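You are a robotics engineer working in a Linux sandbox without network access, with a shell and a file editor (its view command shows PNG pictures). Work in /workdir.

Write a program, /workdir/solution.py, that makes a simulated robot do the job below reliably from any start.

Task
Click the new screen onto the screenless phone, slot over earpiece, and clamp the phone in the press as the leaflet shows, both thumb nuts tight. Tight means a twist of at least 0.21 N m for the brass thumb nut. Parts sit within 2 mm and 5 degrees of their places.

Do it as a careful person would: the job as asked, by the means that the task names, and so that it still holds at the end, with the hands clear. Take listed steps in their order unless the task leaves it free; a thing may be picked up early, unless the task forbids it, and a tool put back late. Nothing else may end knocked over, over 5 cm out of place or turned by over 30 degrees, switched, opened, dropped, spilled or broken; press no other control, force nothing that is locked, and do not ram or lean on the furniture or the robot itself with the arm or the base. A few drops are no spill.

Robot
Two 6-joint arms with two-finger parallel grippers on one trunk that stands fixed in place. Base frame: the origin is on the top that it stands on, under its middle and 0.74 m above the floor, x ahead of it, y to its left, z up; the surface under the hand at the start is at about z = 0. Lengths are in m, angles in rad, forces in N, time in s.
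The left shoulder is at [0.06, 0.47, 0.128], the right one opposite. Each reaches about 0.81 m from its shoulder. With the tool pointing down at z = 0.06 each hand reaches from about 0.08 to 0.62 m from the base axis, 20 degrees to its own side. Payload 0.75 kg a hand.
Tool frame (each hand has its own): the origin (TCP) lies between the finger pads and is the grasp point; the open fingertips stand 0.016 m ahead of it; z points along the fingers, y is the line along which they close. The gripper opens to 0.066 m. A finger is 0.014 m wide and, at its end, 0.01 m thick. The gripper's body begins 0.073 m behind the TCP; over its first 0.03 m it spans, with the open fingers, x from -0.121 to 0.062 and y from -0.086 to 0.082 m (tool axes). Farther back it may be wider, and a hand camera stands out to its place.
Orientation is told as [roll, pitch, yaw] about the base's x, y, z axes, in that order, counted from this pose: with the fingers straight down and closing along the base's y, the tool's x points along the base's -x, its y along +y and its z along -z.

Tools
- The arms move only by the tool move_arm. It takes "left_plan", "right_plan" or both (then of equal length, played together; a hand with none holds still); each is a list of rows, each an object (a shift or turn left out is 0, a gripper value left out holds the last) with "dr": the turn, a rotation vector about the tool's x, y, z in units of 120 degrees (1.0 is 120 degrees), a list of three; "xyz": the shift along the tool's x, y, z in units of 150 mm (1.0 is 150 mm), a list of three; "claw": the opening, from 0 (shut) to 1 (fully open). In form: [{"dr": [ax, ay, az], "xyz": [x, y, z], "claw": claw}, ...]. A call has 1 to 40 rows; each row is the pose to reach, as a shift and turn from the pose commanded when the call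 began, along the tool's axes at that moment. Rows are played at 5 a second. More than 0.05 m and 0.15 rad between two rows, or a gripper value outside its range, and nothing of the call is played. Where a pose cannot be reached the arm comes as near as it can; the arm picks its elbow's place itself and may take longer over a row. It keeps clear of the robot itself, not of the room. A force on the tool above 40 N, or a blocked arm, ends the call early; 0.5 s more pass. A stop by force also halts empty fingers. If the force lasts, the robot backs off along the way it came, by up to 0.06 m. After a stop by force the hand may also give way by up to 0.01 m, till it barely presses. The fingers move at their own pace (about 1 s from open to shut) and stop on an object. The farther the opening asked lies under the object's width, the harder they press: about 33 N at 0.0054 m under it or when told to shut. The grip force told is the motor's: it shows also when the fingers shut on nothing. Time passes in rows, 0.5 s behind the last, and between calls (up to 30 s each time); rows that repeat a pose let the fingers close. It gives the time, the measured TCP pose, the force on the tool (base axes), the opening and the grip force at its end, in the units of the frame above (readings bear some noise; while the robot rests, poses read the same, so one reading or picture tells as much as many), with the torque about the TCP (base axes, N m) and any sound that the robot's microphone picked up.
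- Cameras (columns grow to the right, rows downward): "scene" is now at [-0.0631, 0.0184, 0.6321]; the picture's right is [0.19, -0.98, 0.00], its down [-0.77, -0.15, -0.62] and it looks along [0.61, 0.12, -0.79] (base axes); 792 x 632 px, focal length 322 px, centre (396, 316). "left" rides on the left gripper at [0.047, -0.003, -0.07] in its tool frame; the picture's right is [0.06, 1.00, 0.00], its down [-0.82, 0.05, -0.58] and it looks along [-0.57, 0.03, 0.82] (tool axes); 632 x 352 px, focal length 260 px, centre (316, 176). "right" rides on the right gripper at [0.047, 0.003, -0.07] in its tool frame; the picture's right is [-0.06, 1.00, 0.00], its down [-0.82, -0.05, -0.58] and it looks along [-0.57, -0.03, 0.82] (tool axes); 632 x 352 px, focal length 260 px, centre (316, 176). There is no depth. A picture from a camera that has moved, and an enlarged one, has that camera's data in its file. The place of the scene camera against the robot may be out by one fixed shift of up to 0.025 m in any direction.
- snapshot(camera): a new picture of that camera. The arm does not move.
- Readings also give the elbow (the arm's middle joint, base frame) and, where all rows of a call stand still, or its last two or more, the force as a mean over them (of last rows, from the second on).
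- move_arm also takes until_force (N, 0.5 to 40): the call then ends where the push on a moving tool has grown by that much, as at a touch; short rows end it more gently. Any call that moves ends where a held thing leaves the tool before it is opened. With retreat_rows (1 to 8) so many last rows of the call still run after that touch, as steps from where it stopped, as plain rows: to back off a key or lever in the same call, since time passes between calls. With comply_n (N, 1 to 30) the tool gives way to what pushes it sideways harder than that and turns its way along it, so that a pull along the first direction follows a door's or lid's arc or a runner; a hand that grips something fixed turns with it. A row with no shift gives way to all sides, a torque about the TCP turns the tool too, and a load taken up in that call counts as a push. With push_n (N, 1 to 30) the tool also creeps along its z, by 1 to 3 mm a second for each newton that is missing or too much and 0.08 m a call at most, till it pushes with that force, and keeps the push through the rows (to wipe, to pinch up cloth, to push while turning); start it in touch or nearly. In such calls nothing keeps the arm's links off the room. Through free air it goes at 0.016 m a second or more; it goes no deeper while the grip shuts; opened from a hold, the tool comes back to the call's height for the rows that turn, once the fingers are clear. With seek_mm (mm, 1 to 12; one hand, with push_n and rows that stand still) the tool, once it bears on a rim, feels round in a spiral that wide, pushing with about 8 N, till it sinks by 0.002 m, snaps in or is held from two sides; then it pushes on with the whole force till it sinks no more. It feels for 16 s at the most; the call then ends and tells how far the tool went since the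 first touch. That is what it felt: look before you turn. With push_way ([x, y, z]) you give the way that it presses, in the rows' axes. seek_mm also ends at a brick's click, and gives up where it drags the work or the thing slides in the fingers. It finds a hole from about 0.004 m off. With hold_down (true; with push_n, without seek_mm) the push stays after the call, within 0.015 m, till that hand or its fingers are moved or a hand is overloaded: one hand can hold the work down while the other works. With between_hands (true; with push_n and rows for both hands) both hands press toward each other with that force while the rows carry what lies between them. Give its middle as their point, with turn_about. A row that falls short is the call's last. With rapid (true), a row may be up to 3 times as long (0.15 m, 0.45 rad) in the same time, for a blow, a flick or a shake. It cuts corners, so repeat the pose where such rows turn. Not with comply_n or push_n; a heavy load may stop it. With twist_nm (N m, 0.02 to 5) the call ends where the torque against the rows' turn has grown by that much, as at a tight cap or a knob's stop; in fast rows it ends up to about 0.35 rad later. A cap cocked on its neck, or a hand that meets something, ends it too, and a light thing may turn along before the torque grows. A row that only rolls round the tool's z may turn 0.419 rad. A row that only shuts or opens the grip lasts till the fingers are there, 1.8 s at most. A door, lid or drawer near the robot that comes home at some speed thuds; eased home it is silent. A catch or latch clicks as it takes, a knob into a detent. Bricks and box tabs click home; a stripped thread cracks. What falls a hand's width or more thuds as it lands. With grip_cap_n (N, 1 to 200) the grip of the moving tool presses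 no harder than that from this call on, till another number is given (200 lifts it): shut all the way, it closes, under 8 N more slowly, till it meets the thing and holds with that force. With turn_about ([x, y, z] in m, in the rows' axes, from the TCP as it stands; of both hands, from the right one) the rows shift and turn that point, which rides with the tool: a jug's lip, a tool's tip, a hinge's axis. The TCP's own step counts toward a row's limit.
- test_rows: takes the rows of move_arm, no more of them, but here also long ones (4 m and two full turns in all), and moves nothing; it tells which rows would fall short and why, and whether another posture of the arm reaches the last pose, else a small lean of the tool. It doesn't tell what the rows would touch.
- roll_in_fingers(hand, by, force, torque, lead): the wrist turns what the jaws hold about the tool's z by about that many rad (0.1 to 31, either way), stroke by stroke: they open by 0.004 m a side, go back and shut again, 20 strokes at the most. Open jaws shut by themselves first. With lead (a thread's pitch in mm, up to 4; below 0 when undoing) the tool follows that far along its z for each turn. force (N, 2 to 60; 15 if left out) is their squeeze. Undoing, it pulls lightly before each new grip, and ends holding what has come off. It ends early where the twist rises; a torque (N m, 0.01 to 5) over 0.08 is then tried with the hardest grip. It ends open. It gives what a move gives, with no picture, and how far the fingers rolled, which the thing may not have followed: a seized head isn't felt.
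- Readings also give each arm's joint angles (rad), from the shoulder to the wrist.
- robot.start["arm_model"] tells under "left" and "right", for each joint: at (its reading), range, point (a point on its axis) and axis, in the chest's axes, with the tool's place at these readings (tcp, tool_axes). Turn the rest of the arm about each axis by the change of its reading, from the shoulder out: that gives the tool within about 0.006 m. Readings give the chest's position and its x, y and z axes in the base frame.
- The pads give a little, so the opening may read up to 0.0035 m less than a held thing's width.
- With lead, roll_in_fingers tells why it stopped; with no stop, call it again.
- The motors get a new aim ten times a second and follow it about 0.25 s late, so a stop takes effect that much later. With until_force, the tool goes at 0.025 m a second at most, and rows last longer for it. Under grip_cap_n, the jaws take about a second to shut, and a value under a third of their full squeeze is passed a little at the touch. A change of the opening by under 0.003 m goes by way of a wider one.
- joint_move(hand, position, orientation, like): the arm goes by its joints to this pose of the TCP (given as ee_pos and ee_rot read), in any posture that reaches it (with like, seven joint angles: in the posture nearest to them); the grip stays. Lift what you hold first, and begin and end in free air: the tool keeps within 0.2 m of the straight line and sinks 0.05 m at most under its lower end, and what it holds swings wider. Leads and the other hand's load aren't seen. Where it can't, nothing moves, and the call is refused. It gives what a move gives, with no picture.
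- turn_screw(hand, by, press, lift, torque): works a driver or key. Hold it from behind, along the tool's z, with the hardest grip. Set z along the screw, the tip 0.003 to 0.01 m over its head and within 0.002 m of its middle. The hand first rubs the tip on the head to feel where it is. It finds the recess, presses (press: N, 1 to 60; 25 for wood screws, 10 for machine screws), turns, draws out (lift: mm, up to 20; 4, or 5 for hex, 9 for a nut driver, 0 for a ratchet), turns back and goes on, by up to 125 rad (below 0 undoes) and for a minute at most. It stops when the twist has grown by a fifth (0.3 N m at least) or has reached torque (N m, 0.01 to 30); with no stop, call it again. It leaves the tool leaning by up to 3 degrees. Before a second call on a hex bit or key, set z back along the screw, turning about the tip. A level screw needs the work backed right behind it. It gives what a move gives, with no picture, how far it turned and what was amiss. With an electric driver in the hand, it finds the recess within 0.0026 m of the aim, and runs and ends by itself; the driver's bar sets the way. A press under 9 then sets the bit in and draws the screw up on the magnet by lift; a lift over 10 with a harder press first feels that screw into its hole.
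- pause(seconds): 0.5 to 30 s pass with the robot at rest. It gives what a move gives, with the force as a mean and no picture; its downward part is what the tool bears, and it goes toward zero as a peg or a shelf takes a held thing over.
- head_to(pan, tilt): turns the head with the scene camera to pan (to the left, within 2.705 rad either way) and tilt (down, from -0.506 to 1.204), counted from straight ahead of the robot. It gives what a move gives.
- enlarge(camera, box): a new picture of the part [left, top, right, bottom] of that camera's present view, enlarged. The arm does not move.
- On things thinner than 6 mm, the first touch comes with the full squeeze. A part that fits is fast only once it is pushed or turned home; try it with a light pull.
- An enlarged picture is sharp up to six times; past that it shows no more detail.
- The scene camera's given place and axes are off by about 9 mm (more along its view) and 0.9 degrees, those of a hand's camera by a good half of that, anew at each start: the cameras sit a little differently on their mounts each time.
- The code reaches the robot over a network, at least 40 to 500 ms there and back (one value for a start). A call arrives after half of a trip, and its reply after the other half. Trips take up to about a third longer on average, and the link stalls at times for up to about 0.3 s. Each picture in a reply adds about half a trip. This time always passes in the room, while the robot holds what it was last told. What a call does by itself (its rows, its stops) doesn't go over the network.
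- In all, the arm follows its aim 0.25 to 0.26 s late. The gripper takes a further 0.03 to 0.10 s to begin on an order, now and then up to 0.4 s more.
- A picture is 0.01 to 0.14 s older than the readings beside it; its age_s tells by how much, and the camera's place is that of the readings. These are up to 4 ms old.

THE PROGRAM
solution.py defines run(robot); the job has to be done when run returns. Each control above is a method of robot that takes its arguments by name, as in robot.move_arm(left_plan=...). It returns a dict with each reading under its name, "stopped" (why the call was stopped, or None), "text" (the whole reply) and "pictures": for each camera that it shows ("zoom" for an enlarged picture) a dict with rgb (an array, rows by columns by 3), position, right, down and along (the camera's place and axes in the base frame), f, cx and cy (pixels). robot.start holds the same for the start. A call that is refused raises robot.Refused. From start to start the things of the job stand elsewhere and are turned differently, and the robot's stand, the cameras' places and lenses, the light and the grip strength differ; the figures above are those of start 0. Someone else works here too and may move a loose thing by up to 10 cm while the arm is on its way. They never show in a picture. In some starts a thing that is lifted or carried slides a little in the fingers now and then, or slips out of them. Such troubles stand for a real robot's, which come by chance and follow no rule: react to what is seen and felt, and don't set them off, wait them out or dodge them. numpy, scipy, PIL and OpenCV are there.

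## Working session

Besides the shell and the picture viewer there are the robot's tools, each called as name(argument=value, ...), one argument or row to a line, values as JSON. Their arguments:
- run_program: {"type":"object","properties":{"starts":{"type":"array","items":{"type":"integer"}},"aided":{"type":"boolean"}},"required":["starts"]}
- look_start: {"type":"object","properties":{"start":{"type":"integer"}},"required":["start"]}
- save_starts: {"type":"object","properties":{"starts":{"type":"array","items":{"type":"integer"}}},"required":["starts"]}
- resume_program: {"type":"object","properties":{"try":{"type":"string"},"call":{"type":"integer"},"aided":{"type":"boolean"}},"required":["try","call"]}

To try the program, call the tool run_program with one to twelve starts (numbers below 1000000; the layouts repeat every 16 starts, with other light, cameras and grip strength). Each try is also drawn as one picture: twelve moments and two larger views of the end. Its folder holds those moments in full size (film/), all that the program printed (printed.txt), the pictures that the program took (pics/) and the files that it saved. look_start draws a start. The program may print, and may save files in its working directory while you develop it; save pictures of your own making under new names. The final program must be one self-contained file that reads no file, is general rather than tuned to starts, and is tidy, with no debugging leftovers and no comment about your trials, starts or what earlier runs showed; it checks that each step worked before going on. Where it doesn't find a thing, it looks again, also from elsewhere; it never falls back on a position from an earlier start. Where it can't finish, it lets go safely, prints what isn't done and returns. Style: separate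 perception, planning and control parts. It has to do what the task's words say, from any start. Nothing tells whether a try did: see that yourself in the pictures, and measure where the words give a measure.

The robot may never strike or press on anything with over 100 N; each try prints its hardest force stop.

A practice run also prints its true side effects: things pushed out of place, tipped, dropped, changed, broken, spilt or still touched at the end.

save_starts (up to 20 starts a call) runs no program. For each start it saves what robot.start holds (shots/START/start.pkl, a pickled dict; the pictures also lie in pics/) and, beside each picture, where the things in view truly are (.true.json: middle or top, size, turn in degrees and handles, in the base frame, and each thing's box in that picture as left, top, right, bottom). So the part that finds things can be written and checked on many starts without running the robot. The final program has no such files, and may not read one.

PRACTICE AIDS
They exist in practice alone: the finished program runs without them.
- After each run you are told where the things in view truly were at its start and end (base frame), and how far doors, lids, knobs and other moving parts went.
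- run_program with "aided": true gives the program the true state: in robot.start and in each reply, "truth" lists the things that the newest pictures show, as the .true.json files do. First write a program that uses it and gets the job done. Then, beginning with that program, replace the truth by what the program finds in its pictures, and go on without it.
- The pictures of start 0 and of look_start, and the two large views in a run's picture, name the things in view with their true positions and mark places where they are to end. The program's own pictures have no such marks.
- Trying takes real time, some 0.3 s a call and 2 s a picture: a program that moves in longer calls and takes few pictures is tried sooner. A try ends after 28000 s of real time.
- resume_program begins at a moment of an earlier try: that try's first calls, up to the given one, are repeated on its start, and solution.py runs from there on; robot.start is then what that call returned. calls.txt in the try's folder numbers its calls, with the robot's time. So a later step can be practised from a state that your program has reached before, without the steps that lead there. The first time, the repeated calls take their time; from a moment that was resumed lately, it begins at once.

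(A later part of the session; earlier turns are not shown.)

```bash
cd /workdir; cat src/d_bench.py
```

```text
class Trouble(Exception):
    """Something did not go as planned."""


def demand(condition, complaint):
    if not condition:
        raise Trouble(complaint)


def camera_pose(picture):
    u, _, v = np.linalg.svd(np.c_[picture['right'], picture['down'], picture['along']])
    T = pose(picture['position'])
    T[:3, :3] = u @ v
    return T


def twins(nut, eye):
    """The other poses in which a nut's wheel looks alike from a point: leaning the other way, and end for end."""
    T = nut.world
    axis = T[:3, 2] * np.sign(T[:3, 2] @ (eye - T[:3, 3]))
    face = apply(T, (0, 0, nut.shape.top * (axis @ T[:3, 2] > 0)))
    hinge = np.cross(axis, (eye - face) / norm(eye - face))
    return [pose(face, 2 * np.arcsin(norm(hinge)) * hinge / max(norm(hinge), 1e-9)) @ pose(-face) @ T,
            T @ pose(2 * WHEEL_MIDDLE, (np.pi, 0, 0))]


class Bench:
    """Keeps track of where the things are, with the scene camera and the hands' cameras."""

    PRESS_AREA = (0.15, 0.48, -0.3, 0.3)
    WHOLE_AREA = (-0.05, 0.62, -0.62, 0.62)
    TILTS = np.array([(18, 0, 0), (-18, 0, 0), (0, 15, 0), (0, -15, 0)]) * DEG
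    NUT_TILTS = [tilt * DEG * np.array([np.cos(a), np.sin(a), 0])
                 for tilt, ways in ((180, 1), (90, 12), (28, 6), (155, 4)) for a in np.arange(ways) * 2 * np.pi / ways]
    SURE, LIKELY, POSSIBLE = 0.94, 0.68, 0.56

    def __init__(self, robot, arms):
        self.robot, self.arms = robot, arms
        self.scene = Body('scene camera', local=camera_pose(robot.start['pictures']['scene']))
        self.overview = View(robot.start['pictures']['scene'], self.scene)
        self.press = Body('press', press_shape())
        self.mould = Body('mould', mould_shape())
        self.phone = Body('phone', phone_shape())
        self.screen = Body('screen', screen_shape())
        self.pad = Body('pad', slab_shape(96.9, 28.0, 8, 'dark'))
        self.plate = Body('plate', slab_shape(99.85, 27.05, 10, 'red'))
        self.nuts = [Body('nut', nut_shape()) for _ in range(2)]
        self.loose = [self.mould, self.plate, self.pad, self.screen, self.phone] + self.nuts
        self.known = []
        self.stack = [self.press]
        self.fixtures = [Body('robot', robot_shape([arm.chain.shoulder for arm in arms]))]

    def blockers(self):
        return self.known + [body for arm in self.arms for body in arm.bulk]

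    def around(self, points, without):
        """The things that may be near these points."""
        low, high = points.min(axis=0)[:2] - 0.14, points.max(axis=0)[:2] + 0.14
        return self.fixtures + [body for body in self.known if body not in without
                                and np.all((body.world[:2, 3] > low) & (body.world[:2, 3] < high))]

    def ground(self, points, without):
        """How high the things stand at these points' places, but for those left out."""
        return np.max([body.tops(points) for body in self.around(points, without)], axis=0)

    def room(self, points, without):
        """How far points keep from the table and from the things, but for those left out."""
        return min(points[:, 2].min(), *(body.distance(points) for body in self.around(points, without)))

    def lay_flat(self, part):
        """Set a part that seems to lie level right on what is under it."""
        T = part.world
        heights = self.ground(apply(T, part.shape.sole(5 * MM)), [part])
        fall, ray = T[2, 3] - heights.max(), (self.scene.world - T)[:3, 3]
        most_tilt, most_fall = (2.5 * DEG, 4.5 * MM) if part.shape.symmetry else (7 * DEG, 6.5 * MM)
        if tilt_of(T) < most_tilt and abs(fall) < most_fall:
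            if np.mean(heights > heights.max() - 0.5 * MM) > 0.5:
                part.local = flat(*(T[:3, 3] - ray * fall / ray[2]), yaw_of(T))

    # ----- pictures -----

    def new_overview(self):
        self.overview = View(self.robot.snapshot(camera='scene')['pictures']['scene'], self.scene)

    def zoom(self, T, shape, margin=25 * MM):
        """An enlarged scene picture round a shape at a pose."""
        pixels = self.overview.project(apply(T, np.vstack(shape.corners)))[0]
        size = self.overview.size
        border = margin * self.overview.f / norm(T[:3, 3] - self.scene.world[:3, 3])
        box = size * np.clip(((np.ptp(pixels, axis=0) + 2 * border) / size).max(), 1 / 6, 1)
        corner = np.clip((pixels.min(axis=0) + pixels.max(axis=0) - box) / 2, 0, size - box)
        reply = self.robot.enlarge(camera='scene', box=[int(v) for v in np.r_[corner, corner + box]])
        return View(reply['pictures']['zoom'], self.scene)

    # ----- finding things from afar -----

    def survey(self):
        """Find the press and the loose parts. Their known heights correct the scene camera."""
        self.new_overview()
        views = {self.press: self.find_press()}
        for part in self.loose:
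            views[part] = self.find(part)
        self.level_scene({body: view for body, view in views.items() if view is not None})
        ribs = np.array([-1, 0, 1]) * RIB_SPACING / MM
        for part, mat in ((self.screen, mat_shape(22, -8, (0, -86), 50)), (self.pad, mat_shape(0, 0, ribs, 77))):
            if part in self.known and abs(part.world[2, 3] - RIB_TOP) < 5 * MM:
                self.fixtures.append(Body('mat', mat, level_over(part, 0)))
        for part in self.known[1:]:
            self.lay_flat(part)

    def find_press(self):
        found = []
        for _, T in candidates(self.overview, self.press.shape, 0, self.PRESS_AREA, 4):
            self.press.local = T
            view = self.zoom(T, self.press.shape, 35 * MM)
            fit = Fit([(view, self.press)], {self.press: spread(12, 18, 0.8, 4)}, []).search((6, 3, 1.5)).refine()
            found.append((fit.agreement(), self.press.local, view))
            if fit.agreement() > 0.7:
                break
        agreement, self.press.local, view = max(found, key=FIRST, default=(0, None, None))
        demand(agreement > 0.5, 'the press is not to be seen')
        self.known.append(self.press)
        self.move_all(raised(np.eye(4), -self.press.world[2, 3]))
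        return view

    def move_all(self, change):
        for body in [self.scene] + self.known + self.fixtures[1:]:
            if body.parent is None:
                body.local = change @ body.local

    def level_scene(self, views):
        """Tilt and lift the whole scene so that the things that lie flat come level and to their heights."""
        rows, misses, normals = [], [], []
        for body in views:
            x, y, z = body.world[:3, 3]
            height = 0 if body is self.press or body in self.nuts else RIB_TOP
            if body is not self.mould and tilt_of(body.world) < 3 * DEG and abs(z - height) < 10 * MM:
                weight = 0.3 if body in self.nuts else 1.0
                rows.append(weight * np.array([1, y, -x]))
                misses.append(weight * (height - z))
                normals += [] if body in self.nuts else [body.world[:2, 2]]
        nx, ny = np.median(normals or [(0, 0)], axis=0)
        rows, misses = np.vstack([*rows, (0, 0.6, 0), (0, 0, 0.6)]), np.r_[misses, 0.6 * ny, -0.6 * nx]
        lift, roll, pitch = np.linalg.lstsq(rows, misses, rcond=None)[0]
        self.move_all(pose((0, 0, lift), (roll, pitch, 0)))
        self.press.local = level_over(self.press, self.press.world[2, 3])
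        Fit([(views[self.press], self.press)], {self.press: spread(2, 1.5, 0.1, 0.5)}, self.blockers()).refine()
        self.move_all(raised(np.eye(4), -self.press.world[2, 3]))

    def beside_plate(self):
        """The dark pad is easily lost in a shadow. Where the overview is dark beside the plate, it may lie there."""
        found = []
        for side in (-1, 1) if self.plate in self.known and self.plate not in self.stack else ():
            guess = Body('pad', self.pad.shape, self.plate.world @ pose((0, side * RIB_SPACING, 0)))
            found += [guess.local] if colour_share(self.overview, guess, []) > 0.4 else []
        return found

    def places(self, part, view, area, fallen):
        """Where a part may lie by its colours: on the bench and, if it may have fallen, on the press or against it."""
        found = candidates(view, part.shape, 2 * MM if part in self.nuts else RIB_TOP - 4 * MM, area, 10)
        found = [item for item in found if not self.taken(view, item[1], part)][:4]
        x, y = self.press.world[:2, 3]
        for height in (26 * MM, 46 * MM) if fallen else ():
            found += candidates(view, part.shape, height, (x - 0.07, x + 0.07, y - 0.13, y + 0.13), 1)
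        for tilt in np.array([30, -30, 55, -55]) * DEG if fallen and part.shape.symmetry else ():
            height = abs(np.sin(tilt)) * part.shape.width / 2 + 3 * MM
            found += candidates(view, part.shape, height, (x - 0.1, x + 0.1, y - 0.13, y + 0.13), 1, tilt)
        found = sorted((item for item in found if not self.taken(view, item[1], part)), key=lambda item: -item[0])
        return [T for score, T in found if score > 0.4 * found[0][0]]

    def guesses(self, part, close, area, fallen):
        """Views, poses and their spreads from which to fit a part: first as its colours suggest, then tilted."""
        shape, seen = part.shape, []
        for T in self.beside_plate() if part is self.pad and close is None else ():
            seen.append((self.zoom(T, shape, 35 * MM), T))
            for sigma in (spread(1.5, 1.5, 0.5, 0.5), spread(6, 4, 2, 4)):
                yield *seen[-1], sigma
        for T in self.places(part, close or self.overview, area, fallen):
            views = [view for view, other in seen if norm((T - other)[:2, 3]) < 30 * MM]
            seen.append((close or (views[0] if views else self.zoom(T, shape, 35 * MM)), T))
            for tilt in (2, 9):
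                yield *seen[-1], spread(8, 8, tilt, 5) if shape.symmetry else spread(5, 5, tilt / 2, 0.01)
        middle = pose((0, 0, 0.6 * shape.top))
        for (view, T), turn in product(seen[:3], self.TILTS if shape.symmetry else self.NUT_TILTS):
            turned, ray = T @ middle @ pose(turn=turn) @ inv(middle), (view.camera.world - T)[:3, 3]
            rest = max(shape.lowest(T) - 0.14 * shape.length, 1 * MM)
            T = shifted(turned, ray * (rest - shape.lowest(turned)) / ray[2])
            yield view, T, spread(8, 8, 9, 7) if shape.symmetry else spread(4, 4, 8, 0.01)

    def match(self, part, view, sigma, fallen):
        """Fit a part from where it is put. Gives how well its edges agree, less if it seems not to rest on anything."""
        fit = Fit([(view, part)], {part: sigma}, self.blockers()).search((6, 3, 1.5)).refine()
        least = 0.5 if part in self.nuts and view.camera is not self.scene else 0.35
        if len(fit.sights[0].edges) < least * len(part.shape.edges) or colour_share(view, part, self.blockers()) < 0.25:
            return 0.0
        others = [nut for nut in self.nuts if nut in self.known]
        if part in self.nuts and any(norm((part.world - nut.world)[:2, 3]) < 26 * MM for nut in others):
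            return 0.0
        top = apply(raised(part.world, part.shape.top), part.shape.sole())
        if np.mean(np.max([body.tops(top) for body in self.stack], axis=0) > top[:, 2] + 3 * MM) > 0.3:
            return 0.0
        if not fallen:
            return fit.agreement()
        bearing, doubt = (part.shape.sole(), 2 * MM) if part.shape.symmetry else (np.vstack(part.shape.corners), 7 * MM)
        gap = self.room(apply(part.world, bearing), [part])
        cover = ramp(outline_match(view, part, 'brass or glare'), 0, 0.8) if part in self.nuts else 1
        return fit.agreement() * cover - 0.12 * ramp(abs(gap), doubt, doubt + 4 * MM)

    def find(self, part, close=None, area=WHOLE_AREA, fallen=False):
        """Look for a loose part in the overview or in a hand's view. Gives the view that shows it, or None."""
        self.forget(part)
        best = nothing = (0.0, part.local, None)
        tumbled = fallen and part in self.nuts
        for count, (view, part.local, sigma) in enumerate(self.guesses(part, close, area, fallen)):
            best = max(best, (self.match(part, view, sigma, fallen), part.local, view), key=FIRST)
            if best[0] > max(self.SURE - count * (0.005 if fallen else 0.03), self.LIKELY):
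                break
        score, part.local, view = best
        for part.local in twins(part, view.camera.world[:3, 3]) if tumbled and 0 < score < self.SURE else ():
            best = max(best, (self.match(part, view, spread(2, 2, 6, 0.01), fallen), part.local, view), key=FIRST)
        _, part.local, view = best if best[0] > (self.POSSIBLE if tumbled else self.LIKELY) else nothing
        if view is not None:
            self.known.append(part)
        return view

    def taken(self, view, T, part):
        """Whether what a view shows at this place is the robot, or a part that could be mistaken for the given one."""
        rivals = self.nuts + [body for body in (self.phone, self.screen) if body not in self.stack]
        rivals = [body for body in rivals if body in self.known and part in self.nuts]
        eye, top = view.camera.world[:3, 3], apply(T, (0, 0, part.shape.top))
        behind = eye + (top - eye) * eye[2] / (eye - top)[2]
        return hidden(behind[None], eye, self.fixtures[:1] + rivals)[0]

    def forget(self, part):
        part.attach(None)
        self.known = [body for body in self.known if body is not part]
        self.stack = [body for body in self.stack if body is not part]

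    def is_bare(self, T, shape):
        """Whether the overview shows nothing but the table where a shape would lie."""
        x, y = shape.length / 2 + 10 * MM, shape.width / 2 + 20 * MM
        grid = [(a, b, 0) for a in np.linspace(-x, x, 21) for b in np.linspace(-y, y, 11)]
        pixels = self.overview.project(apply(T, grid))[0]
        if not self.overview.inside(pixels).all():
            return False
        u, v = pixels.round().astype(int).T
        things = sum(self.overview.colour(name)[v, u] for name in ('grey', 'dark', 'green', 'red', 'brass'))
        return np.mean(things) < 0.02

    # ----- measuring from nearby -----

    def sight_part(self, arm, part, wide):
        """Measure the hand against a part that lies before it. Tells whether the part is there."""
        view = arm.picture()
        for search in sorted({wide, True}):
            free = {arm.hand: spread(10, 8, 3, 3) if search else spread(2, 2, 0.7, 0.7)}
            fit = Fit([(view, part)], free, self.blockers())
            if search:
                fit.search((8, 4, 2))
            off = fit.refine().offset()
            if fit.agreement() > 0.6 and is_within(off, 20 * MM, 9 * DEG):
                arm.learn()
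                return True
            fit.undo()
        return False

    @staticmethod
    def shows(view, body):
        return bool(view.inside(view.project(body.world[:3, 3])[0]))

    def align_with_arm(self, arm):
        """Remove the scene camera's sideways error, from a hand's look at the press."""
        view, read = arm.picture(), arm.hand.world
        pairs = [(view, body) for body in self.known if self.shows(view, body)]
        best = (0, None)
        for shift in [(0, 0)] + [(x, y) for x in (-0.018, 0.018) for y in (-0.018, 0.018)]:
            arm.hand.local = shifted(read, (*shift, 0))
            fit = Fit(pairs, {arm.hand: spread(14, 8, 3, 3)}, self.blockers()).search((10, 5, 2.5)).refine()
            best = max(best, (fit.agreement(self.press), arm.hand.local), key=FIRST)
            if best[0] > 0.7:
                break
        if best[0] < 0.5:
            arm.hand.local = read
            return False
        change = pose((*(read - best[1])[:2, 3], 0))
        self.move_all(change)
        arm.hand.local = change @ best[1]
        arm.learn()
        return True

    def sight_nut(self, arm, nut):
        """Measure the hand against the press, and how high a nut stands on its stud."""
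        close, far = arm.picture(), self.zoom(self.press.world, self.press.shape, 10 * MM)
        below = [body for body in self.stack if body is not nut]
        height = spread(0.1, 3, 0.1, 0.01)
        for guides in ([], below + [nut], below):
            before = [(body, body.local) for body in (arm.hand, nut, self.scene)]
            if guides:
                Fit([(far, nut)], {nut: height}, self.blockers()).search((2.5, 1.2))
                pairs = [(close, body) for body in guides]
                Fit(pairs, {arm.hand: spread(5, 5, 2, 2)}, self.blockers()).search().refine()
                Fit([(close, nut), (far, nut)], {nut: height}, self.blockers()).search((2.5, 1.2))
            free = {arm.hand: spread(2, 2, 0.7, 0.7), self.scene: spread(0.1, 0.1, 0.02, 0.02), nut: height / 3}
            fit = Fit([(view, body) for view in (close, far) for body in below + [nut]], free, self.blockers())
            fit.refine((2.0, 1.2, 0.8, 0.5, 0.5))
            if fit.agreement(nut, close) > 0.75 and (fit.overall(close, below) or 0) > 0.55:
                arm.learn()
                return True
            for body, local in before:
                body.local = local
        return False

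    def sight_held(self, arm, part):
        """Measure how a part lies in the fingers. Tells whether it is there."""
        fit = Fit([(arm.picture(), part)], {part: self.slack(part)}, self.blockers()).search((5, 2.5, 1.2)).refine()
        if fit.agreement() < 0.55:
            fit.undo()
        return fit.agreement() >= 0.55

    @staticmethod
    def slack(part):
        return spread(4.5, 4, 5, 3) if part.shape.symmetry else spread(3.5, 3.5, 5, 0.01)

    def sight_fallen(self, arm, part):
        """Measure a part that lies anyhow: against the hand first, and then both against the scene."""
        part.attach(arm.hand)
        seen = self.sight_stack(arm, part, True, part)
        part.attach(None)
        self.lay_flat(part)
        return seen

    def sight_stack(self, arm, part, wide, focus=None):
        """Measure the hand, and a part that is held or lies there, against the press and what is on it."""
        focus = focus or self.press
        close, far = arm.picture(), self.zoom(focus.world, focus.shape, (10 if focus is self.press else 35) * MM)
        below = [body for body in self.stack if body is not part]
        for search in sorted({wide, True}):
            before = [(body, body.local) for body in [arm.hand, part, self.scene] + below]
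            if search:
                own = self.slack(part)
                if part.rides_on(arm.hand):
                    Fit([(close, part)], {part: own}, self.blockers()).search((5, 2.5, 1.2)).refine()
                pairs = [(close, body) for body in below] + ([(far, part)] if part.rides_on(arm.hand) else [])
                Fit(pairs, {arm.hand: spread(7, 6, 2, 2)}, self.blockers()).search((6, 3, 1.5)).refine()
                if not part.rides_on(arm.hand):
                    Fit([(close, part), (far, part)], {part: own}, self.blockers()).search((5, 2.5, 1.2))
            free = {arm.hand: spread(2, 2, 0.7, 0.7) if search else spread(0.5, 0.3, 0.2, 0.2),
                    self.scene: spread(0.1, 0.1, 0.02, 0.02),
                    part: spread(1, 1, 1, 0.7 if part.shape.symmetry else 0.01)}
            free.update({body: spread(0.3, 0.05, 0.03, 0.2 if body.shape.symmetry else 0.01) for body in below[1:]})
            fit = Fit([(view, body) for view in (close, far) for body in below + [part]], free, self.blockers())
            fit.refine((2.0, 1.2, 0.8, 0.5, 0.5))
            ties = [share for share in (fit.overall(close, below), fit.overall(far, [part])) if share is not None]
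            tied = min(ties) > (0.3 if max(ties) > 0.85 else 0.45) if ties else not search
            plausible = is_within(between(before[0][1], arm.hand.local), 16 * MM, 7.5 * DEG)
            if fit.agreement(part, close) > 0.55 and tied and plausible:
                arm.learn()
                return True
            for body, local in before:
                body.local = local
        return False
```

```bash
cd /workdir; cat src/e_control.py
```

```text
# =============================================================================
# Control
# =============================================================================

DOWN = np.diag([-1.0, 1.0, -1.0, 1.0])
JOINTS = [0, 1, 3, 4, 5, 6]
WAIST, SHOULDER, FOREARM, PITCH, ROLL = 0, 1, 3, 4, 5
TRAVEL_HEIGHT = 0.115


class Chain:
    """The kinematics of one arm."""

    def __init__(self, start, side):
        model, chest = start['arm_model'][side], np.array(start['chest position'])
        self.at = np.array(model['at'])[JOINTS]
        self.limits = np.array(model['range'])[JOINTS]
        self.points = np.array(model['point'])[JOINTS] + chest
        self.axes = np.array(model['axis'])[JOINTS]
        self.axes /= np.linalg.norm(self.axes, axis=1, keepdims=True)
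        self.home = pose(model['tcp'] + chest, Rotation.from_matrix(np.array(model['tool_axes']).T).as_rotvec())
        self.shoulder = self.points[SHOULDER]
        self.clockwise = -np.sign(self.axes[ROLL, 2])
        self.wrist = apply(inv(self.home), self.points[PITCH])

    def forward(self, q):
        """The tool's pose and its Jacobian, in the tool's axes."""
        T, points, axes = np.eye(4), [], []
        for point, axis, angle in zip(self.points, self.axes, q - self.at):
            points.append(apply(T, point))
            axes.append(T[:3, :3] @ axis)
            turn = pose(turn=axis * angle)
            turn[:3, 3] = point - turn[:3, :3] @ point
            T = T @ turn
        T, axes = T @ self.home, np.array(axes)
        return T, np.vstack([(np.cross(axes, T[:3, 3] - points) @ T[:3, :3]).T, (axes @ T[:3, :3]).T])

    def pose(self, q):
        return self.forward(q)[0]

    def inverse(self, T, q=None):
        q = self.guess(T) if q is None else q.copy()
        for _ in range(30):
            now, J = self.forward(q)
            miss = between(now, T)
            if norm(miss) < 1e-6:
                break
            step = np.linalg.solve(J.T @ J + 1e-5 * np.eye(6), J.T @ miss)
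            q += step * min(1, 0.4 / np.abs(step).max())
        return q

    def guess(self, T):
        """The start posture, with the waist and the roll turned toward a pose."""
        (x0, y0), (x1, y1) = (self.points[PITCH] - self.shoulder)[:2], (apply(T, self.wrist) - self.shoulder)[:2]
        swing = wrap(np.arctan2(y1, x1) - np.arctan2(y0, x0))
        q = self.at.copy()
        q[WAIST] += swing * np.sign(self.axes[WAIST, 2])
        q[ROLL] = wrap(q[ROLL] - self.clockwise * (yaw_of(T) - yaw_of(self.home) - swing))
        return q

    def stretch(self, T):
        """The distance from the shoulder to the wrist with the tool at a pose."""
        return norm(apply(T, self.wrist) - self.shoulder)

    def radius(self, q):
        return norm((self.pose(q)[:3, 3] - self.shoulder)[:2])


class HandError:
    """Learns how the true hand differs from its reading: by joint offsets, a shift, and a local rest."""

    OFFSETS = np.array([0.012, 0.012, 0.012, 0.025, 0.025, 0.04])
    LOCAL, OLD, NEW = spread(2, 2, 0.7, 0.7), spread(1.5, 1.5, 0.6, 0.6), spread(0.02, 0.02, 0.01, 0.01)

    def __init__(self, chain):
        self.chain = chain
        self.places, self.errors, self.weights = [], [], None

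    def describe(self, q):
        T, J = self.chain.forward(q)
        return q, np.c_[J * self.OFFSETS, np.vstack([T[:3, :3].T * 5 * MM, np.zeros((3, 3))])]

    def covariance(self, a, b):
        return a[1] @ b[1].T + np.exp(-(norm(a[0] - b[0]) / 0.5) ** 2) * np.diag(self.LOCAL ** 2)

    def learn(self, q, error):
        older = [k for k, place in enumerate(self.places) if norm(place[0] - q) > 0.06][-25:]
        self.places = [self.places[k] for k in older] + [self.describe(q)]
        self.errors = [self.errors[k] for k in older] + [error]
        K = np.block([[self.covariance(a, b) for b in self.places] for a in self.places])
        noise = np.concatenate([self.OLD] * len(older) + [self.NEW])
        self.weights = np.linalg.solve(K + np.diag(noise ** 2), np.concatenate(self.errors))

    def at(self, q):
        if not self.places:
            return np.zeros(6)
        here = self.describe(q)
        return np.hstack([self.covariance(here, place) for place in self.places]) @ self.weights


class Arm:
    """Moves one soft arm so that its true hand comes to the pose asked for.

    The joints sag, stick and then jump. Each aim therefore leads its joint by
    the friction, and fine moves are repeated until the readings are right.
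    """

    JUMP, BIAS = 0.002, np.array([3, 6, 6, 5, 5, 4]) * 1e-3
    PUSHING = 18.0

    def __init__(self, robot, side, sounds):
        self.robot, self.side, self.sounds = robot, side, sounds
        self.chain = Chain(robot.start, side)
        self.error = HandError(self.chain)
        self.hand = Body('hand', gripper_shape())
        self.blades = [Body('blade', blade_shape(k), parent=self.hand) for k in (-1, 1)]
        self.bulk = [self.hand] + self.blades
        self.q = np.array(robot.start[side + '_joint angles'])[JOINTS]
        self.reply = None
        self.read(robot.start)
        self.aim, self.bias, self.load = self.q.copy(), np.zeros(6), 0.0
        self.camera = Body('camera', parent=self.hand)
        self.camera.put(camera_pose(robot.start['pictures'][side]))
        self.mount = self.camera.local
        self.finger_views = []
        self.calibrate_camera(View(robot.start['pictures'][side], self.camera))
        self.parked = False

    # ----- readings -----

    def read(self, reply):
        if reply is not self.reply:
            self.sounds += re.findall('[a-z]+', reply.get('heard') or '')
        self.reply = reply
        turn = Rotation.from_euler('xyz', reply[self.side + '_ee_rot']).as_rotvec()
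        self.q = self.chain.inverse(pose(reply[self.side + '_ee_pos'], turn) @ DOWN,
                                    np.array(reply[self.side + '_joint angles'])[JOINTS])
        self.gap = reply[self.side + '_finger_gap']
        self.hand.local = self.true_pose(self.q)
        for k, blade in zip((-1, 1), self.blades):
            blade.local = pose((0, k * self.gap / 2, 0))

    def true_pose(self, q):
        return moved(self.chain.pose(q), self.error.at(q))

    def joints_for(self, T, near=None):
        q = self.chain.inverse(T, near)
        for _ in range(3):
            q = self.chain.inverse(T @ inv(moved(np.eye(4), self.error.at(q))), q)
        return q

    def learn(self):
        """Take the hand's present, measured pose as true."""
        self.error.learn(self.q, between(self.chain.pose(self.q), self.hand.world))

    def picture(self):
        return View(self.robot.snapshot(camera=self.side)['pictures'][self.side], self.camera)

    def calibrate_camera(self, view):
        """Find how the camera sits on the hand, from the fingers that it sees."""
        fingers = [Body('finger', finger_shape(k), blade.local, self.hand) for k, blade in zip((-1, 1), self.blades)]
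        self.finger_views += [(view, finger) for finger in fingers]
        self.camera.local = self.mount
        Fit(self.finger_views, {self.camera: spread(4.5, 5, 0.35, 0.35)}, []).search((4, 2, 1)).refine()

    # ----- moves -----

    def sag(self, q):
        T = self.chain.pose(q)
        outward = (T[:3, 3] - self.chain.shoulder)[:2]
        lean = T[:2, 2] @ outward / norm(outward)
        shoulder = (42 + 6.5 * self.load) * norm(outward) - 2.5
        return np.array([0, shoulder, 8.5 + 0.8 * self.load, 0, 8 * lean, 0]) * 1e-3 + self.bias

    def friction(self, q):
        return np.array([2.3, 3.5 + 23 * self.chain.radius(q), 7.5, 3.5, 4, 4]) * 1e-3

    def command(self, control, **arguments):
        try:
            self.read(control(**arguments))
        except self.robot.Refused as refusal:
            raise Trouble('the %s arm refused a move (%s)' % (self.side, refusal))

    def play(self, aims, claw=None, **options):
        """Send joint aims as rows. Tells whether they all ran; a stop is a trouble unless the options ask for one."""
        self.parked = False
        for k in range(0, len(aims), 40):
            origin, rows = self.chain.pose(self.aim), []
            for aim in aims[k:k + 40]:
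                step = between(origin, self.chain.pose(aim))
                rows.append({'xyz': (step[:3] / 0.15).tolist(), 'dr': (step[3:] / (120 * DEG)).tolist()})
            if claw is not None:
                rows[0]['claw'] = claw
            self.command(self.robot.move_arm, **{self.side + '_plan': rows}, **options)
            self.aim = aim
            stop = self.reply['stopped'] or ('out of reach' in self.reply['text'] and 'out of reach')
            if stop:
                self.rest()
                demand(options, 'the %s arm was %s' % (self.side, stop.split(';')[0]))
                return False
        return True

    def move_by_joints(self, aim):
        """Set the aim outright. Rows only shift it."""
        T = self.chain.pose(aim)
        self.command(self.robot.joint_move, hand=self.side, position=T[:3, 3].tolist(),
                     orientation=Rotation.from_matrix((T @ DOWN)[:3, :3]).as_euler('xyz').tolist(),
                     like=list(self.reply[self.side + '_joint angles']))
        self.aim = aim

    def rest(self):
        """After a stop, whose place is not told: aim so that the arm stays where it is."""
        self.aim = self.q.copy()
        self.move_by_joints(self.q - self.sag(self.q))

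    def spaced(self, aims, stride):
        """The aims with others between them, so that no row is too long."""
        out, last = [], self.aim
        for aim in aims:
            step = between(self.chain.pose(last), self.chain.pose(aim))
            count = int(max(norm(step[:3]) / stride, norm(step[3:]) / 0.12, np.abs(aim - last).max() / 0.12)) + 1
            out += [last + (aim - last) * (k + 1) / count for k in range(count)]
            last = aim
        return out

    def follow(self, way, stride, claw=None, rest=True, **options):
        """Go along joint readings. At the end the aim lets the joints rest, unless they are to push on."""
        aims, anchor, sense = [], self.q, np.zeros(6)
        for q in way:
            moves = np.abs(q - anchor) > 0.0012
            sense, anchor = np.where(moves, np.sign(q - anchor), sense), np.where(moves, q, anchor)
            aims.append(q - self.sag(q) + sense * self.friction(q))
        last = way[-1] - self.sag(way[-1]) if rest else aims[-1]
        self.play(self.spaced(aims, stride) + [aims[-1], last], claw, **options)

    def line(self, start, target, stride):
        """Joint readings along the straight way from a posture to a pose."""
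        origin, way = self.true_pose(start), [start]
        step = between(origin, target)
        count = int(max(norm(step[:3]) / stride, norm(step[3:]) / 0.1)) + 1
        for k in range(count):
            way.append(self.joints_for(moved(origin, step * (k + 1) / count), way[-1]))
        return way[1:]

    def go(self, *targets, stride=14 * MM, **options):
        """Go straight to each pose in turn."""
        way = [self.q]
        for target in targets:
            way += self.line(way[-1], target, stride)
        self.follow(way[1:], 30 * MM, **options)

    def travel(self, *targets, claw=None, lack=lambda T: TRAVEL_HEIGHT - T[2, 3]):
        """Up, over the poses, clear of the mast and down to the last. lack(pose) tells how far the way must rise."""
        def lifted(T):
            return raised(T, max(lack(T), 0))

        up = self.line(self.q, lifted(self.hand.world), 10 * MM)
        tops = [self.joints_for(lifted(T)) for T in targets]
        across = [up[-1]]
        for goal in [self.clear_of_mast(q) for q in across + tops] + tops[-1:]:
            across += list(np.linspace(across[-1], goal, int(np.abs(goal - across[-1]).max() / 0.02) + 2)[1:])
        across = [self.joints_for(lifted(self.true_pose(q)), q) for q in self.thinned(across)]
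        self.follow(self.thinned([self.q] + up) + across + self.line(tops[-1], targets[-1], 20 * MM), 45 * MM, claw)

    def thinned(self, way):
        """The way after its first posture, with as few rows as a calm pace allows."""
        out = [way[0]]
        for q, after in zip(way[1:], way[2:]):
            step = between(self.chain.pose(out[-1]), self.chain.pose(after))
            if norm(step[:3]) > 32 * MM or norm(step[3:]) > 0.115:
                out.append(q)
        return out[1:] + [way[-1]]

    def clear_of_mast(self, q):
        q = q.copy()
        while norm(self.chain.pose(q)[:2, 3]) < 0.21:
            q[WAIST] -= 0.02
        return q

    def park(self):
        """Go out of the way, to where the arm hides nothing."""
        if not self.parked:
            place = pose((0.3, self.chain.shoulder[1], 0.22)) @ DOWN
            if self.hand.world[2, 3] < 0.2:
                self.travel(place)
            self.move_by_joints(self.chain.inverse(place))
            self.parked = True

    def nudge(self, miss):
        """Lessen miss(q), a vector in m, with the joints that promise most for their jumps."""
        now = miss(self.q)
        J = np.array([miss(self.q + 1e-3 * unit) - now for unit in np.eye(6)]).T / 1e-3
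        options = []
        for chosen in list(product((False, True), repeat=6))[1:]:
            step, part = np.zeros(6), J[:, chosen]
            step[list(chosen)] = -np.linalg.solve(part.T @ part + 4e-4 * np.eye(sum(chosen)), part.T @ now)
            if np.all(np.abs(step[list(chosen)]) > 0.0013):
                options.append((norm(now + J @ step) ** 2 + norm(part * self.JUMP) ** 2, step))
        if options:
            step = min(options, key=FIRST)[1]
            goal = self.q + step
            self.follow([goal], 30 * MM)
            left_over = (step != 0) * np.clip(self.q - goal, -0.005, 0.005)
            self.bias = np.clip(self.bias + 0.2 * left_over, -self.BIAS, self.BIAS)

    def settle(self, miss, good, tries):
        """Nudge until good(miss) holds, but do not keep pushing on something."""
        for _ in range(tries):
            if good(miss(self.q)) or norm(self.reply[self.side + '_force']) > self.PUSHING:
                return
            self.nudge(miss)

    def by_shoulder(self, q, height):
        """The posture that lies higher by the shoulder's turn alone."""
        return q - np.eye(6)[SHOULDER] * height / self.chain.radius(q)

    def sink(self, depth, **options):
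        """Go down by the shoulder alone, while the other joints stick where they are."""
        self.follow([self.by_shoulder(self.q, -depth * k) for k in (0.3, 0.65, 1)], 30 * MM, **options)

    def ease(self, force):
        """Take the aim back until the hand presses with no more than about this force."""
        share, resting = force / max(norm(self.reply[self.side + '_force']), force), self.q - self.sag(self.q)
        if share < 0.8:
            self.play([resting + share * (self.aim - resting)])

    def wipe(self, shift, force):
        """Press down on what is just below, and keep pressing along a level shift."""
        way = self.line(self.q, shifted(self.hand.world, shift), max(3.5 * MM, norm(shift) / 26))
        down = -self.chain.pose(self.aim)[2, :3]
        self.follow([self.q] * 9 + way, 30 * MM, push_n=force, push_way=down.tolist())
        self.rest()

    @property
    def wound(self):
        """How far the wrist is rolled from its middle, clockwise from above."""
        return self.chain.clockwise * self.q[ROLL]

    @property
    def roll_lag(self):
        """How far the wrist's roll trails its aim, clockwise from above."""
        return self.chain.clockwise * self.aim[ROLL] - self.wound

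    def roll_to(self, angle, gap=None, **options):
        """Turn the hand about its own axis, after opening to a gap if one is given. Tells whether it got there."""
        turn = np.eye(6)[ROLL] * (self.chain.clockwise * angle - self.aim[ROLL])
        aims = list(np.linspace(self.aim, self.aim + turn, int(norm(turn) / 0.4) + 2))
        return self.play(aims if gap else aims[1:], gap and gap / FULL_GAP, **options)

    def grip(self, gap):
        """Open to a gap, or shut with 0."""
        self.play([self.aim], claw=min(gap / FULL_GAP, 1.0))
```

```bash
cd /workdir; cat src/f_plan.py
```

```text
# =============================================================================
# Planning
# =============================================================================

Move = namedtuple('Move', 'cost arm source grasp goal scrapes', defaults=[False])

# Of each part in the press: how high its underside lies when it is seated and when it enters its guide,
# and how high the things under the fingertips stand. Then how far the fingertips should reach below its
# underside for a firm hold, how closely it must be lined up, and its weight (N).
Handling = namedtuple('Handling', 'seat entry ledge depth play weight')
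HANDLING = {name: Handling(*np.array(sizes) * MM, weight) for name, sizes, weight in [
    ('mould', (14.0, 61.0, 14.0, 3.0, 1.0), 1.0), ('phone', (22.0, 26.0, 14.0, 4.5, 0.85), 0.8),
    ('screen', (28.5, 29.5, 28.7, 6.5, 0.6), 0.2), ('pad', (29.5, 61.0, 29.5, 3.5, 1.0), 1.1),
    ('plate', (37.5, 61.0, 37.5, 2.5, 1.0), 3.0), ('nut', (55.0, 61.0, 47.5, -2.0, 0.9), 0.7)]}
PLATE_TOP = 47.5 * MM
LONGEST_STRETCH, TABLE_FRONT = 0.59, 0.53
TIP_CORNERS = FINGER_TIP + np.array([[-4.8, 0, 0], [4.8, 0, 0]]) * MM
FINGER_PAD = FINGER_TIP - (0, 0, 4 * MM)


def opening_for(part):
    return min(part.shape.width + 14 * MM, FULL_GAP)


def tool_over(yaw, lean, height, centre=FINGER_TIP):
    """The tool's pose with a point of it over the origin, and with the fingertips at a height."""
    turn = flat(0, 0, 0, yaw) @ DOWN @ pose(turn=(0, lean, 0))
    return shifted(turn, (*-apply(turn, centre)[:2], height - apply(turn, TIP_CORNERS)[:, 2].min()))


def grasp_pose(part, yaw, lean, along, depth):
    """The tool's pose in a part's axes. A nut is held on the wrist's own axis."""
    return shifted(tool_over(yaw, lean, -depth, FINGER_TIP * (part.shape.symmetry > 0, 1, 1)), (along, 0, 0))


def is_upset(part):
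    """Whether this is a nut that lies on its rim or on its back."""
    return not part.shape.symmetry and tilt_of(part.world) > 45 * DEG


def is_slab(part):
    """Whether a part goes over both studs."""
    return part.shape.length > 2 * STUD_X


def alike(part, T):
    """All poses in which a part lies just as it does at T."""
    return [T @ flat(0, 0, 0, yaw) for yaw in np.arange(0, 2 * np.pi - 0.01, part.shape.symmetry or 15 * DEG)]


def cloud(shape, spacing=7 * MM):
    """Points all over a shape's solids."""
    points = []
    for corners in shape.corners:
        for k, a in enumerate(corners):
            points += [np.linspace(a, b, int(norm(a - b) / spacing) + 2) for b in corners[:k]]
    return np.unique((np.vstack(points) / (3 * MM)).round(), axis=0) * 3 * MM


def finger_sweep(part, margin):
    """Points on the fingers all along their way from open to shut on a part, in the tool's axes."""
    back, front = TIP_CORNERS[:, 0]
    return np.array([(x, k * (gap / 2 + y), FINGER_TIP[2] - h)
                     for gap in np.linspace(part.shape.width, opening_for(part), 3) for k in (-1, 1)
                     for h in np.array([0, 8, 16, 28, 40]) * MM for y in (0.1 * h, 2.8 * MM + 0.45 * h + margin)
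                     for x in np.linspace(back - 0.35 * h - margin, front + 0.22 * h + margin, 4)])


class Planner:
    """Chooses the arm and the grasp that take a part from where it is to where it belongs."""

    LEANS = np.array([0, 5, -5, 10, -10, 15, -15, 20, -20, 25, -25, 30, -30]) * DEG
    TIPS = np.array([(32, -52), (-46, 36), (25, -40), (-30, 32), (12, -45), (-15, 36), (0, -50), (0, 0)]) * DEG

    def __init__(self, bench, arms):
        self.bench, self.arms = bench, arms
        self.body_points = cloud(gripper_shape())

    def reach_cost(self, arm, T):
        stretch = arm.chain.stretch(raised(T, max(TRAVEL_HEIGHT - T[2, 3], 0)))
        roll = abs(arm.chain.guess(T)[ROLL])
        if stretch > LONGEST_STRETCH or roll > 2.8:
            return np.inf
        near_leaflet = apply(T, self.body_points[::20])[:, 0].max() - 0.5
        return 80 * max(stretch - 0.56, 0) + 0.3 * roll + 30 * max(near_leaflet, 0)

    @staticmethod
    def joints_allow(arm, T):
        for target in (T, raised(T, max(TRAVEL_HEIGHT - T[2, 3], 0))):
            q = arm.chain.inverse(target)
            inside = np.all((q > arm.chain.limits[:, 0] + 0.08) & (q < arm.chain.limits[:, 1] - 0.08))
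            if not inside or q[PITCH] < 0.3 or norm(between(arm.chain.pose(q), target)) > 1e-4:
                return False
        return True

    def crowding(self, part, T):
        """The cost of the gripper's body coming near the robot, or near the things other than a part."""
        points = apply(T, self.body_points)
        room, from_robot = self.bench.room(points, [part]), self.bench.fixtures[0].distance(points)
        return max(6 - room / MM, 0) ** 2 / 5 + max(22 - from_robot / MM, 0) / 2 if room > 0 else np.inf

    def moves(self, part, goals):
        """The possible moves with the firmest hold, the cheapest first, as far as reach can tell."""
        found = []
        alongs = [0, 12, -12] if is_slab(part) else [0, 15, -15, 30, -30] if part.shape.symmetry else [0]
        sources = alike(part, part.world)
        yaws = (0, np.pi) if part.shape.symmetry > np.pi else (0,)
        for arm, yaw, lean, along in product(self.arms, yaws, self.LEANS, alongs):
            grasp = grasp_pose(part, yaw, lean, along * MM, HANDLING[part.name].depth)
            starts = sorted((self.reach_cost(arm, T @ grasp), k) for k, T in enumerate(sources))[:12]
            if starts[0][0] < np.inf:
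                ends = sorted((self.reach_cost(arm, T @ grasp), k) for k, T in enumerate(goals))[:2]
                awkward = 0.08 * abs(lean) / DEG + 0.06 * abs(along)
                found += [Move(awkward + a + b, arm, sources[k], grasp, goals[j]) for a, k in starts for b, j in ends]
        return sorted((move for move in found if move.cost < np.inf), key=lambda move: move.cost)

    def rise_for(self, part, points):
        """How far points must rise to be above all things but a part."""
        return (self.bench.ground(points, [part]) - points[:, 2]).max()

    def fitted(self, part, move, sweeps):
        """The move with the fingertips no deeper than the ground allows. It is void if too little is held then."""
        start = move.source @ move.grasp
        rise, wide_rise = (self.rise_for(part, apply(start, sweep)) / move.source[2, 2] for sweep in sweeps)
        if part.shape.top + HANDLING[part.name].depth - rise < min(0.7 * part.shape.top, 4.5 * MM):
            return move._replace(cost=np.inf)
        cost = move.cost + 0.1 * (max(rise, 0) + max(wide_rise, 0)) / MM
        return move._replace(grasp=raised(move.grasp, max(rise, 0)), cost=cost, scrapes=rise > -1.2 * MM)

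    def best(self, part, goals, avoid=()):
        """The best move that the joints allow and that leaves room for the fingers and the gripper, or None."""
        best, sweeps = Move(np.inf, *[None] * 4), [finger_sweep(part, margin * MM) for margin in (1.5, 6)]
        for move in self.moves(part, goals)[:400]:
            if move.cost >= best.cost:
                break
            move = self.fitted(part, move, sweeps)
            start, end = move.source @ move.grasp, move.goal @ move.grasp
            if move.cost < best.cost and self.joints_allow(move.arm, start) and self.joints_allow(move.arm, end):
                cost = move.cost + self.crowding(part, start) + self.crowding(part, end)
                cost += 1.5 * sum(norm(between(start, tried) * (1, 1, 1, 0.05, 0.05, 0.05)) < 6 * MM for tried in avoid)
                if cost < best.cost:
                    best = move._replace(cost=cost)
        return best if best.cost < np.inf else None

    def ways_out(self, part, without):
        """Level shifts, the shortest first, that take a part past everything to flat ground with room to grip it."""
        sole, lengths = apply(part.world, part.shape.sole(1.5 * MM)), np.arange(1, 41) * 5 * MM
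        strips = [(x * MM, k * (part.shape.width / 2 + y * MM), 0)
                  for x, y, k in product((-20, 0, 20), (10, 20), (-1, 1))]
        berth = apply(level_over(part, 0), np.vstack([part.shape.sole(-4 * MM), strips]))
        highest = np.maximum(sole[:, 2], self.bench.ground(sole, without)) + 1 * MM
        found = []
        for angle in yaw_of(part.world) + np.arange(24) * 15 * DEG:
            shifts = lengths[:, None] * (np.cos(angle), np.sin(angle), 0)
            swept = [(points + shifts[:, None]).reshape(-1, 3) for points in (sole, berth)]
            under, round_about = (self.bench.ground(points, without).reshape(len(shifts), -1) for points in swept)
            on_table = berth[:, 0].max() + shifts[:, 0] < TABLE_FRONT
            passes = np.logical_and.accumulate((under <= highest).all(axis=1) & on_table)
            ends = (np.ptp(round_about, axis=1) < 0.5 * MM) & (round_about.max(axis=1) < 5 * MM) & (lengths > 18 * MM)
            found += list(shifts[passes & ends][:1])
        return sorted(found, key=norm)

    def drag(self, part, goals):
        """The arm, the tool's pose and the shift that drag a part free, pushing no nut aside if possible. Or None."""
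        lying = part.local
        starts = self.approaches(flat(*apply(lying, (0, 0, part.shape.top)), yaw_of(lying)))
        for without in ([part], [part] + [nut for nut in self.bench.nuts if nut not in self.bench.stack]):
            options = []
            for shift in self.ways_out(part, without)[:10]:
                hands = [(arm, T) for arm, T in starts if self.reach_cost(arm, shifted(T, shift)) < np.inf
                         and self.joints_allow(arm, shifted(T, shift))]
                if hands and len(options) < 4:
                    part.local = shifted(level_over(part, 3 * MM), shift)
                    move = self.best(part, goals)
                    part.local = lying
                    options.append((25 * norm(shift) + (8 if move is None else move.cost), *hands[0], shift))
            if options:
                return min(options, key=FIRST)[1:]
        return None

    def bare_spots(self, shape, side):
        """Level poses on the bare table within reach of both arms, those toward a side (y) first."""
        spots = [flat(x, y, 0, yaw) for x in np.arange(0.12, 0.25, 0.02) for y in np.arange(-0.2, 0.21, 0.04)
                 for yaw in ((np.pi / 2, np.pi / 3, 2 * np.pi / 3) if shape.symmetry else (0,))]
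        return sorted((T for T in spots if self.bench.is_bare(T, shape)), key=lambda T: norm(T[:2, 3] - (0.17, side)))

    def relay(self, part, goals):
        """A move to a bare spot from which the other arm can go on, or None."""
        moves = (self.best(part, alike(part, spot)) for spot in self.bare_spots(part.shape, 0.3 * goals[0][1, 3])[:4])
        return next((move for move in moves if move is not None), None)

    def cost_at(self, arm, part, T):
        """The cost of a far leaning tool's pose by reach, by room and by how awkward it is for the wrist."""
        cost = self.reach_cost(arm, T)
        if cost == np.inf or not self.joints_allow(arm, T):
            return np.inf
        q = arm.chain.inverse(T)
        return cost + self.crowding(part, T) + 2 * max(abs(q[FOREARM]) - 0.9, 0) + 3 * max(0.8 - q[PITCH], 0)

    def tipping(self, nut):
        """A move that leans the hand over to tip a nut from its back to its rim, or from there upright. Or None."""
        axis, middle = nut.world[:3, 2], apply(nut.world, WHEEL_MIDDLE)
        yaws = np.arctan2(axis[1], axis[0]) + np.arange(12) * 30 * DEG
        sweeps, options = [finger_sweep(nut, margin * MM) for margin in (1.5, 5)], []
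        for yaw, (first, then) in product(yaws, self.TIPS):
            start = shifted(tool_over(yaw, first, middle[2] - 5 * MM, FINGER_PAD), middle * (1, 1, 0))
            rise, wide_rise = (self.rise_for(nut, apply(start, sweep)) for sweep in sweeps)
            grasp = inv(nut.world) @ raised(start, max(rise + 2 * MM, 0))
            left = tilt_of(tool_over(0, then, 0) @ inv(grasp))
            if abs(start[:3, 1] @ axis) < 0.2 and rise < 2.5 * MM:
                cost = 0.03 * max(left / DEG - 20, 0) + 6 * (left > 62 * DEG) + 6 * (left > 106 * DEG)
                cost += 0.1 * max(wide_rise, 0) / MM
                options += [(cost + self.cost_at(arm, nut, nut.world @ grasp), arm, grasp, then) for arm in self.arms]
        best, spots = Move(np.inf, *[None] * 4), self.bare_spots(nut.shape, middle[1])[:36:2]
        for cost, arm, grasp, lean in sorted(options, key=FIRST)[:8]:
            for spot, yaw in product(spots if cost < best.cost else (), yaws):
                goal = spot @ tool_over(yaw, lean, 0, FINGER_PAD) @ inv(grasp)
                goal = raised(goal, -nut.shape.lowest(goal))
                again = shifted(tool_over(yaw, 0, 10 * MM), spot[:3, 3])
                total = cost + self.reach_cost(arm, again) + 3 * norm(spot[:2, 3] - middle[:2])
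                if total < best.cost:
                    total += self.cost_at(arm, nut, goal @ grasp)
                    best = min(best, Move(total, arm, nut.world, grasp, goal), key=lambda move: move.cost)
        return best if best.cost < np.inf else None

    def approaches(self, spot, centre=FINGER_TIP):
        """Arms and tool poses with the fingertips at a level pose, the easiest first."""
        options = []
        for arm, yaw, lean in product(self.arms, np.arange(0, 360, 30) * DEG, self.LEANS):
            T = spot @ tool_over(yaw, lean, 0, centre)
            options.append((self.reach_cost(arm, T) + 0.08 * abs(lean) / DEG + 1.2 * abs(np.sin(yaw)), arm, T))
        options = sorted((option for option in options if option[0] < np.inf), key=FIRST)[:16]
        options = [(cost + self.crowding(None, T), arm, T) for cost, arm, T in options if self.joints_allow(arm, T)]
        return [option[1:] for option in sorted(options, key=FIRST) if option[0] < np.inf]

    def staging(self, arm, part, entry):
        """Poses that take a held part over open ground to beside the press, where a fall does the least harm."""
        x, y, _ = (part.world - self.bench.press.world)[:3, 3]
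        beyond = x > 0 and abs(y) < 0.1 + part.shape.length / 2
        for beside in ([85 * MM, 45 * MM] if beyond else []) + [max(-85 * MM, 0.2 - entry[0, 3])]:
            stage = shifted(entry, (beside, 0, 0))
            corner = shifted(stage, (0, np.clip((part.world - entry)[1, 3], -0.19, 0.19), 0))
            way = [T for T in (corner, stage) if self.reach_cost(arm, T @ inv(part.local)) < np.inf]
            if way and way[-1] is stage:
                return way
        return [stage]

    def touch(self, part, x, y):
        """The arm and the tool's pose with which shut fingers press on a point of a part's top."""
        options = self.approaches(flat(*apply(part.world, (x, y, part.shape.top)), yaw_of(part.world)))
        demand(options, 'the %s is out of reach' % part.name)
        return options[0]

    def lookouts(self, x, y):
        """Arms and tool poses, from two sides at most, from which a hand's camera looks down on a spot."""
        options = self.approaches(flat(x, y, 0.15, 0), centre=(-0.05, 0, 0.16))
        return options[:1] + [option for option in options if option[1][:3, 0] @ options[0][1][:3, 0] < 0.6][:1]

    def turner(self, nut):
        """The arm that reaches a nut best with an upright hand, and that hand's pose in mid-stroke."""
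        T = flat(*nut.world[:2, 3], PLATE_TOP, 0) @ grasp_pose(nut, 0, 0, 0, -6.5 * MM)
        arm = min(self.arms, key=lambda arm: arm.chain.stretch(T))
        return arm, T @ pose(turn=(0, 0, -arm.chain.clockwise * arm.chain.guess(T)[ROLL]))
```

```bash
cd /workdir; ls runs | tail -12; ls runs/049_start407 | head -20; cat runs/049_start407/printed.txt | tail -30; sed -n 330,420p runs/049_start407/calls.txt | cut -c1-220
```

```text
047_start318
048_start305
049_start401
049_start402
049_start403
049_start405
049_start407
049_start409
049_start411
049_start412
049_start413
049_start415
calls.txt
film
film.png
pics
printed.txt
solution.py
Trying again: the nut does not go in.
Trying again: the nut does not go in.
Trying again: the screen has come loose.
Trying again: the screen has come loose.
Stopped: the screen has come loose. Not done: tighten the nuts.
330 506.8 s move_arm
331 509.7 s move_arm
332 513.0 s move_arm
333 514.0 s move_arm
334 517.0 s move_arm
335 519.2 s move_arm
336 519.4 s snapshot
337 519.6 s enlarge
338 525.1 s move_arm
339 526.0 s joint_move
340 532.3 s move_arm
341 532.5 s snapshot
342 534.6 s move_arm
343 534.8 s snapshot
344 537.1 s move_arm
345 538.4 s move_arm
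346 541.5 s move_arm
347 541.7 s snapshot
348 544.8 s move_arm
349 545.0 s snapshot
350 545.3 s enlarge
351 548.5 s move_arm
352 548.6 s snapshot
353 548.9 s enlarge
354 550.8 s move_arm
355 551.0 s snapshot
356 551.2 s enlarge
357 553.7 s move_arm
358 553.9 s snapshot
359 554.1 s enlarge
360 555.8 s move_arm
361 557.6 s move_arm
362 557.8 s snapshot
363 558.1 s enlarge
364 561.5 s move_arm
365 561.7 s snapshot
366 562.0 s enlarge
367 566.6 s move_arm
368 567.9 s move_arm
369 570.0 s move_arm
370 571.2 s move_arm
371 574.1 s move_arm
372 577.4 s move_arm
373 578.5 s move_arm
374 581.4 s move_arm
375 584.7 s move_arm
376 585.8 s move_arm
377 588.8 s move_arm
378 592.1 s move_arm
379 593.2 s move_arm
380 596.1 s move_arm
381 599.4 s move_arm
382 600.5 s move_arm
383 603.4 s move_arm
384 606.6 s move_arm
385 607.7 s move_arm
386 610.6 s move_arm
387 613.9 s move_arm
388 615.0 s move_arm
389 617.9 s move_arm
390 621.2 s move_arm
391 622.6 s move_arm
392 625.6 s move_arm
393 627.9 s move_arm
394 628.1 s snapshot
395 628.3 s enlarge
396 630.9 s move_arm
397 632.0 s move_arm
398 635.0 s move_arm
399 637.3 s move_arm
400 637.5 s snapshot
401 637.8 s enlarge
402 639.4 s move_arm
403 640.5 s move_arm
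404 641.3 s move_arm
405 642.7 s move_arm
406 648.1 s move_arm
407 649.1 s joint_move
408 654.0 s move_arm
409 656.0 s move_arm
410 657.3 s move_arm
411 658.4 s move_arm
412 659.5 s move_arm
413 660.4 s move_arm
414 661.2 s move_arm
415 662.1 s move_arm
416 663.0 s move_arm
417 663.9 s move_arm
418 665.0 s move_arm
419 670.4 s move_arm
420 671.3 s joint_move
```

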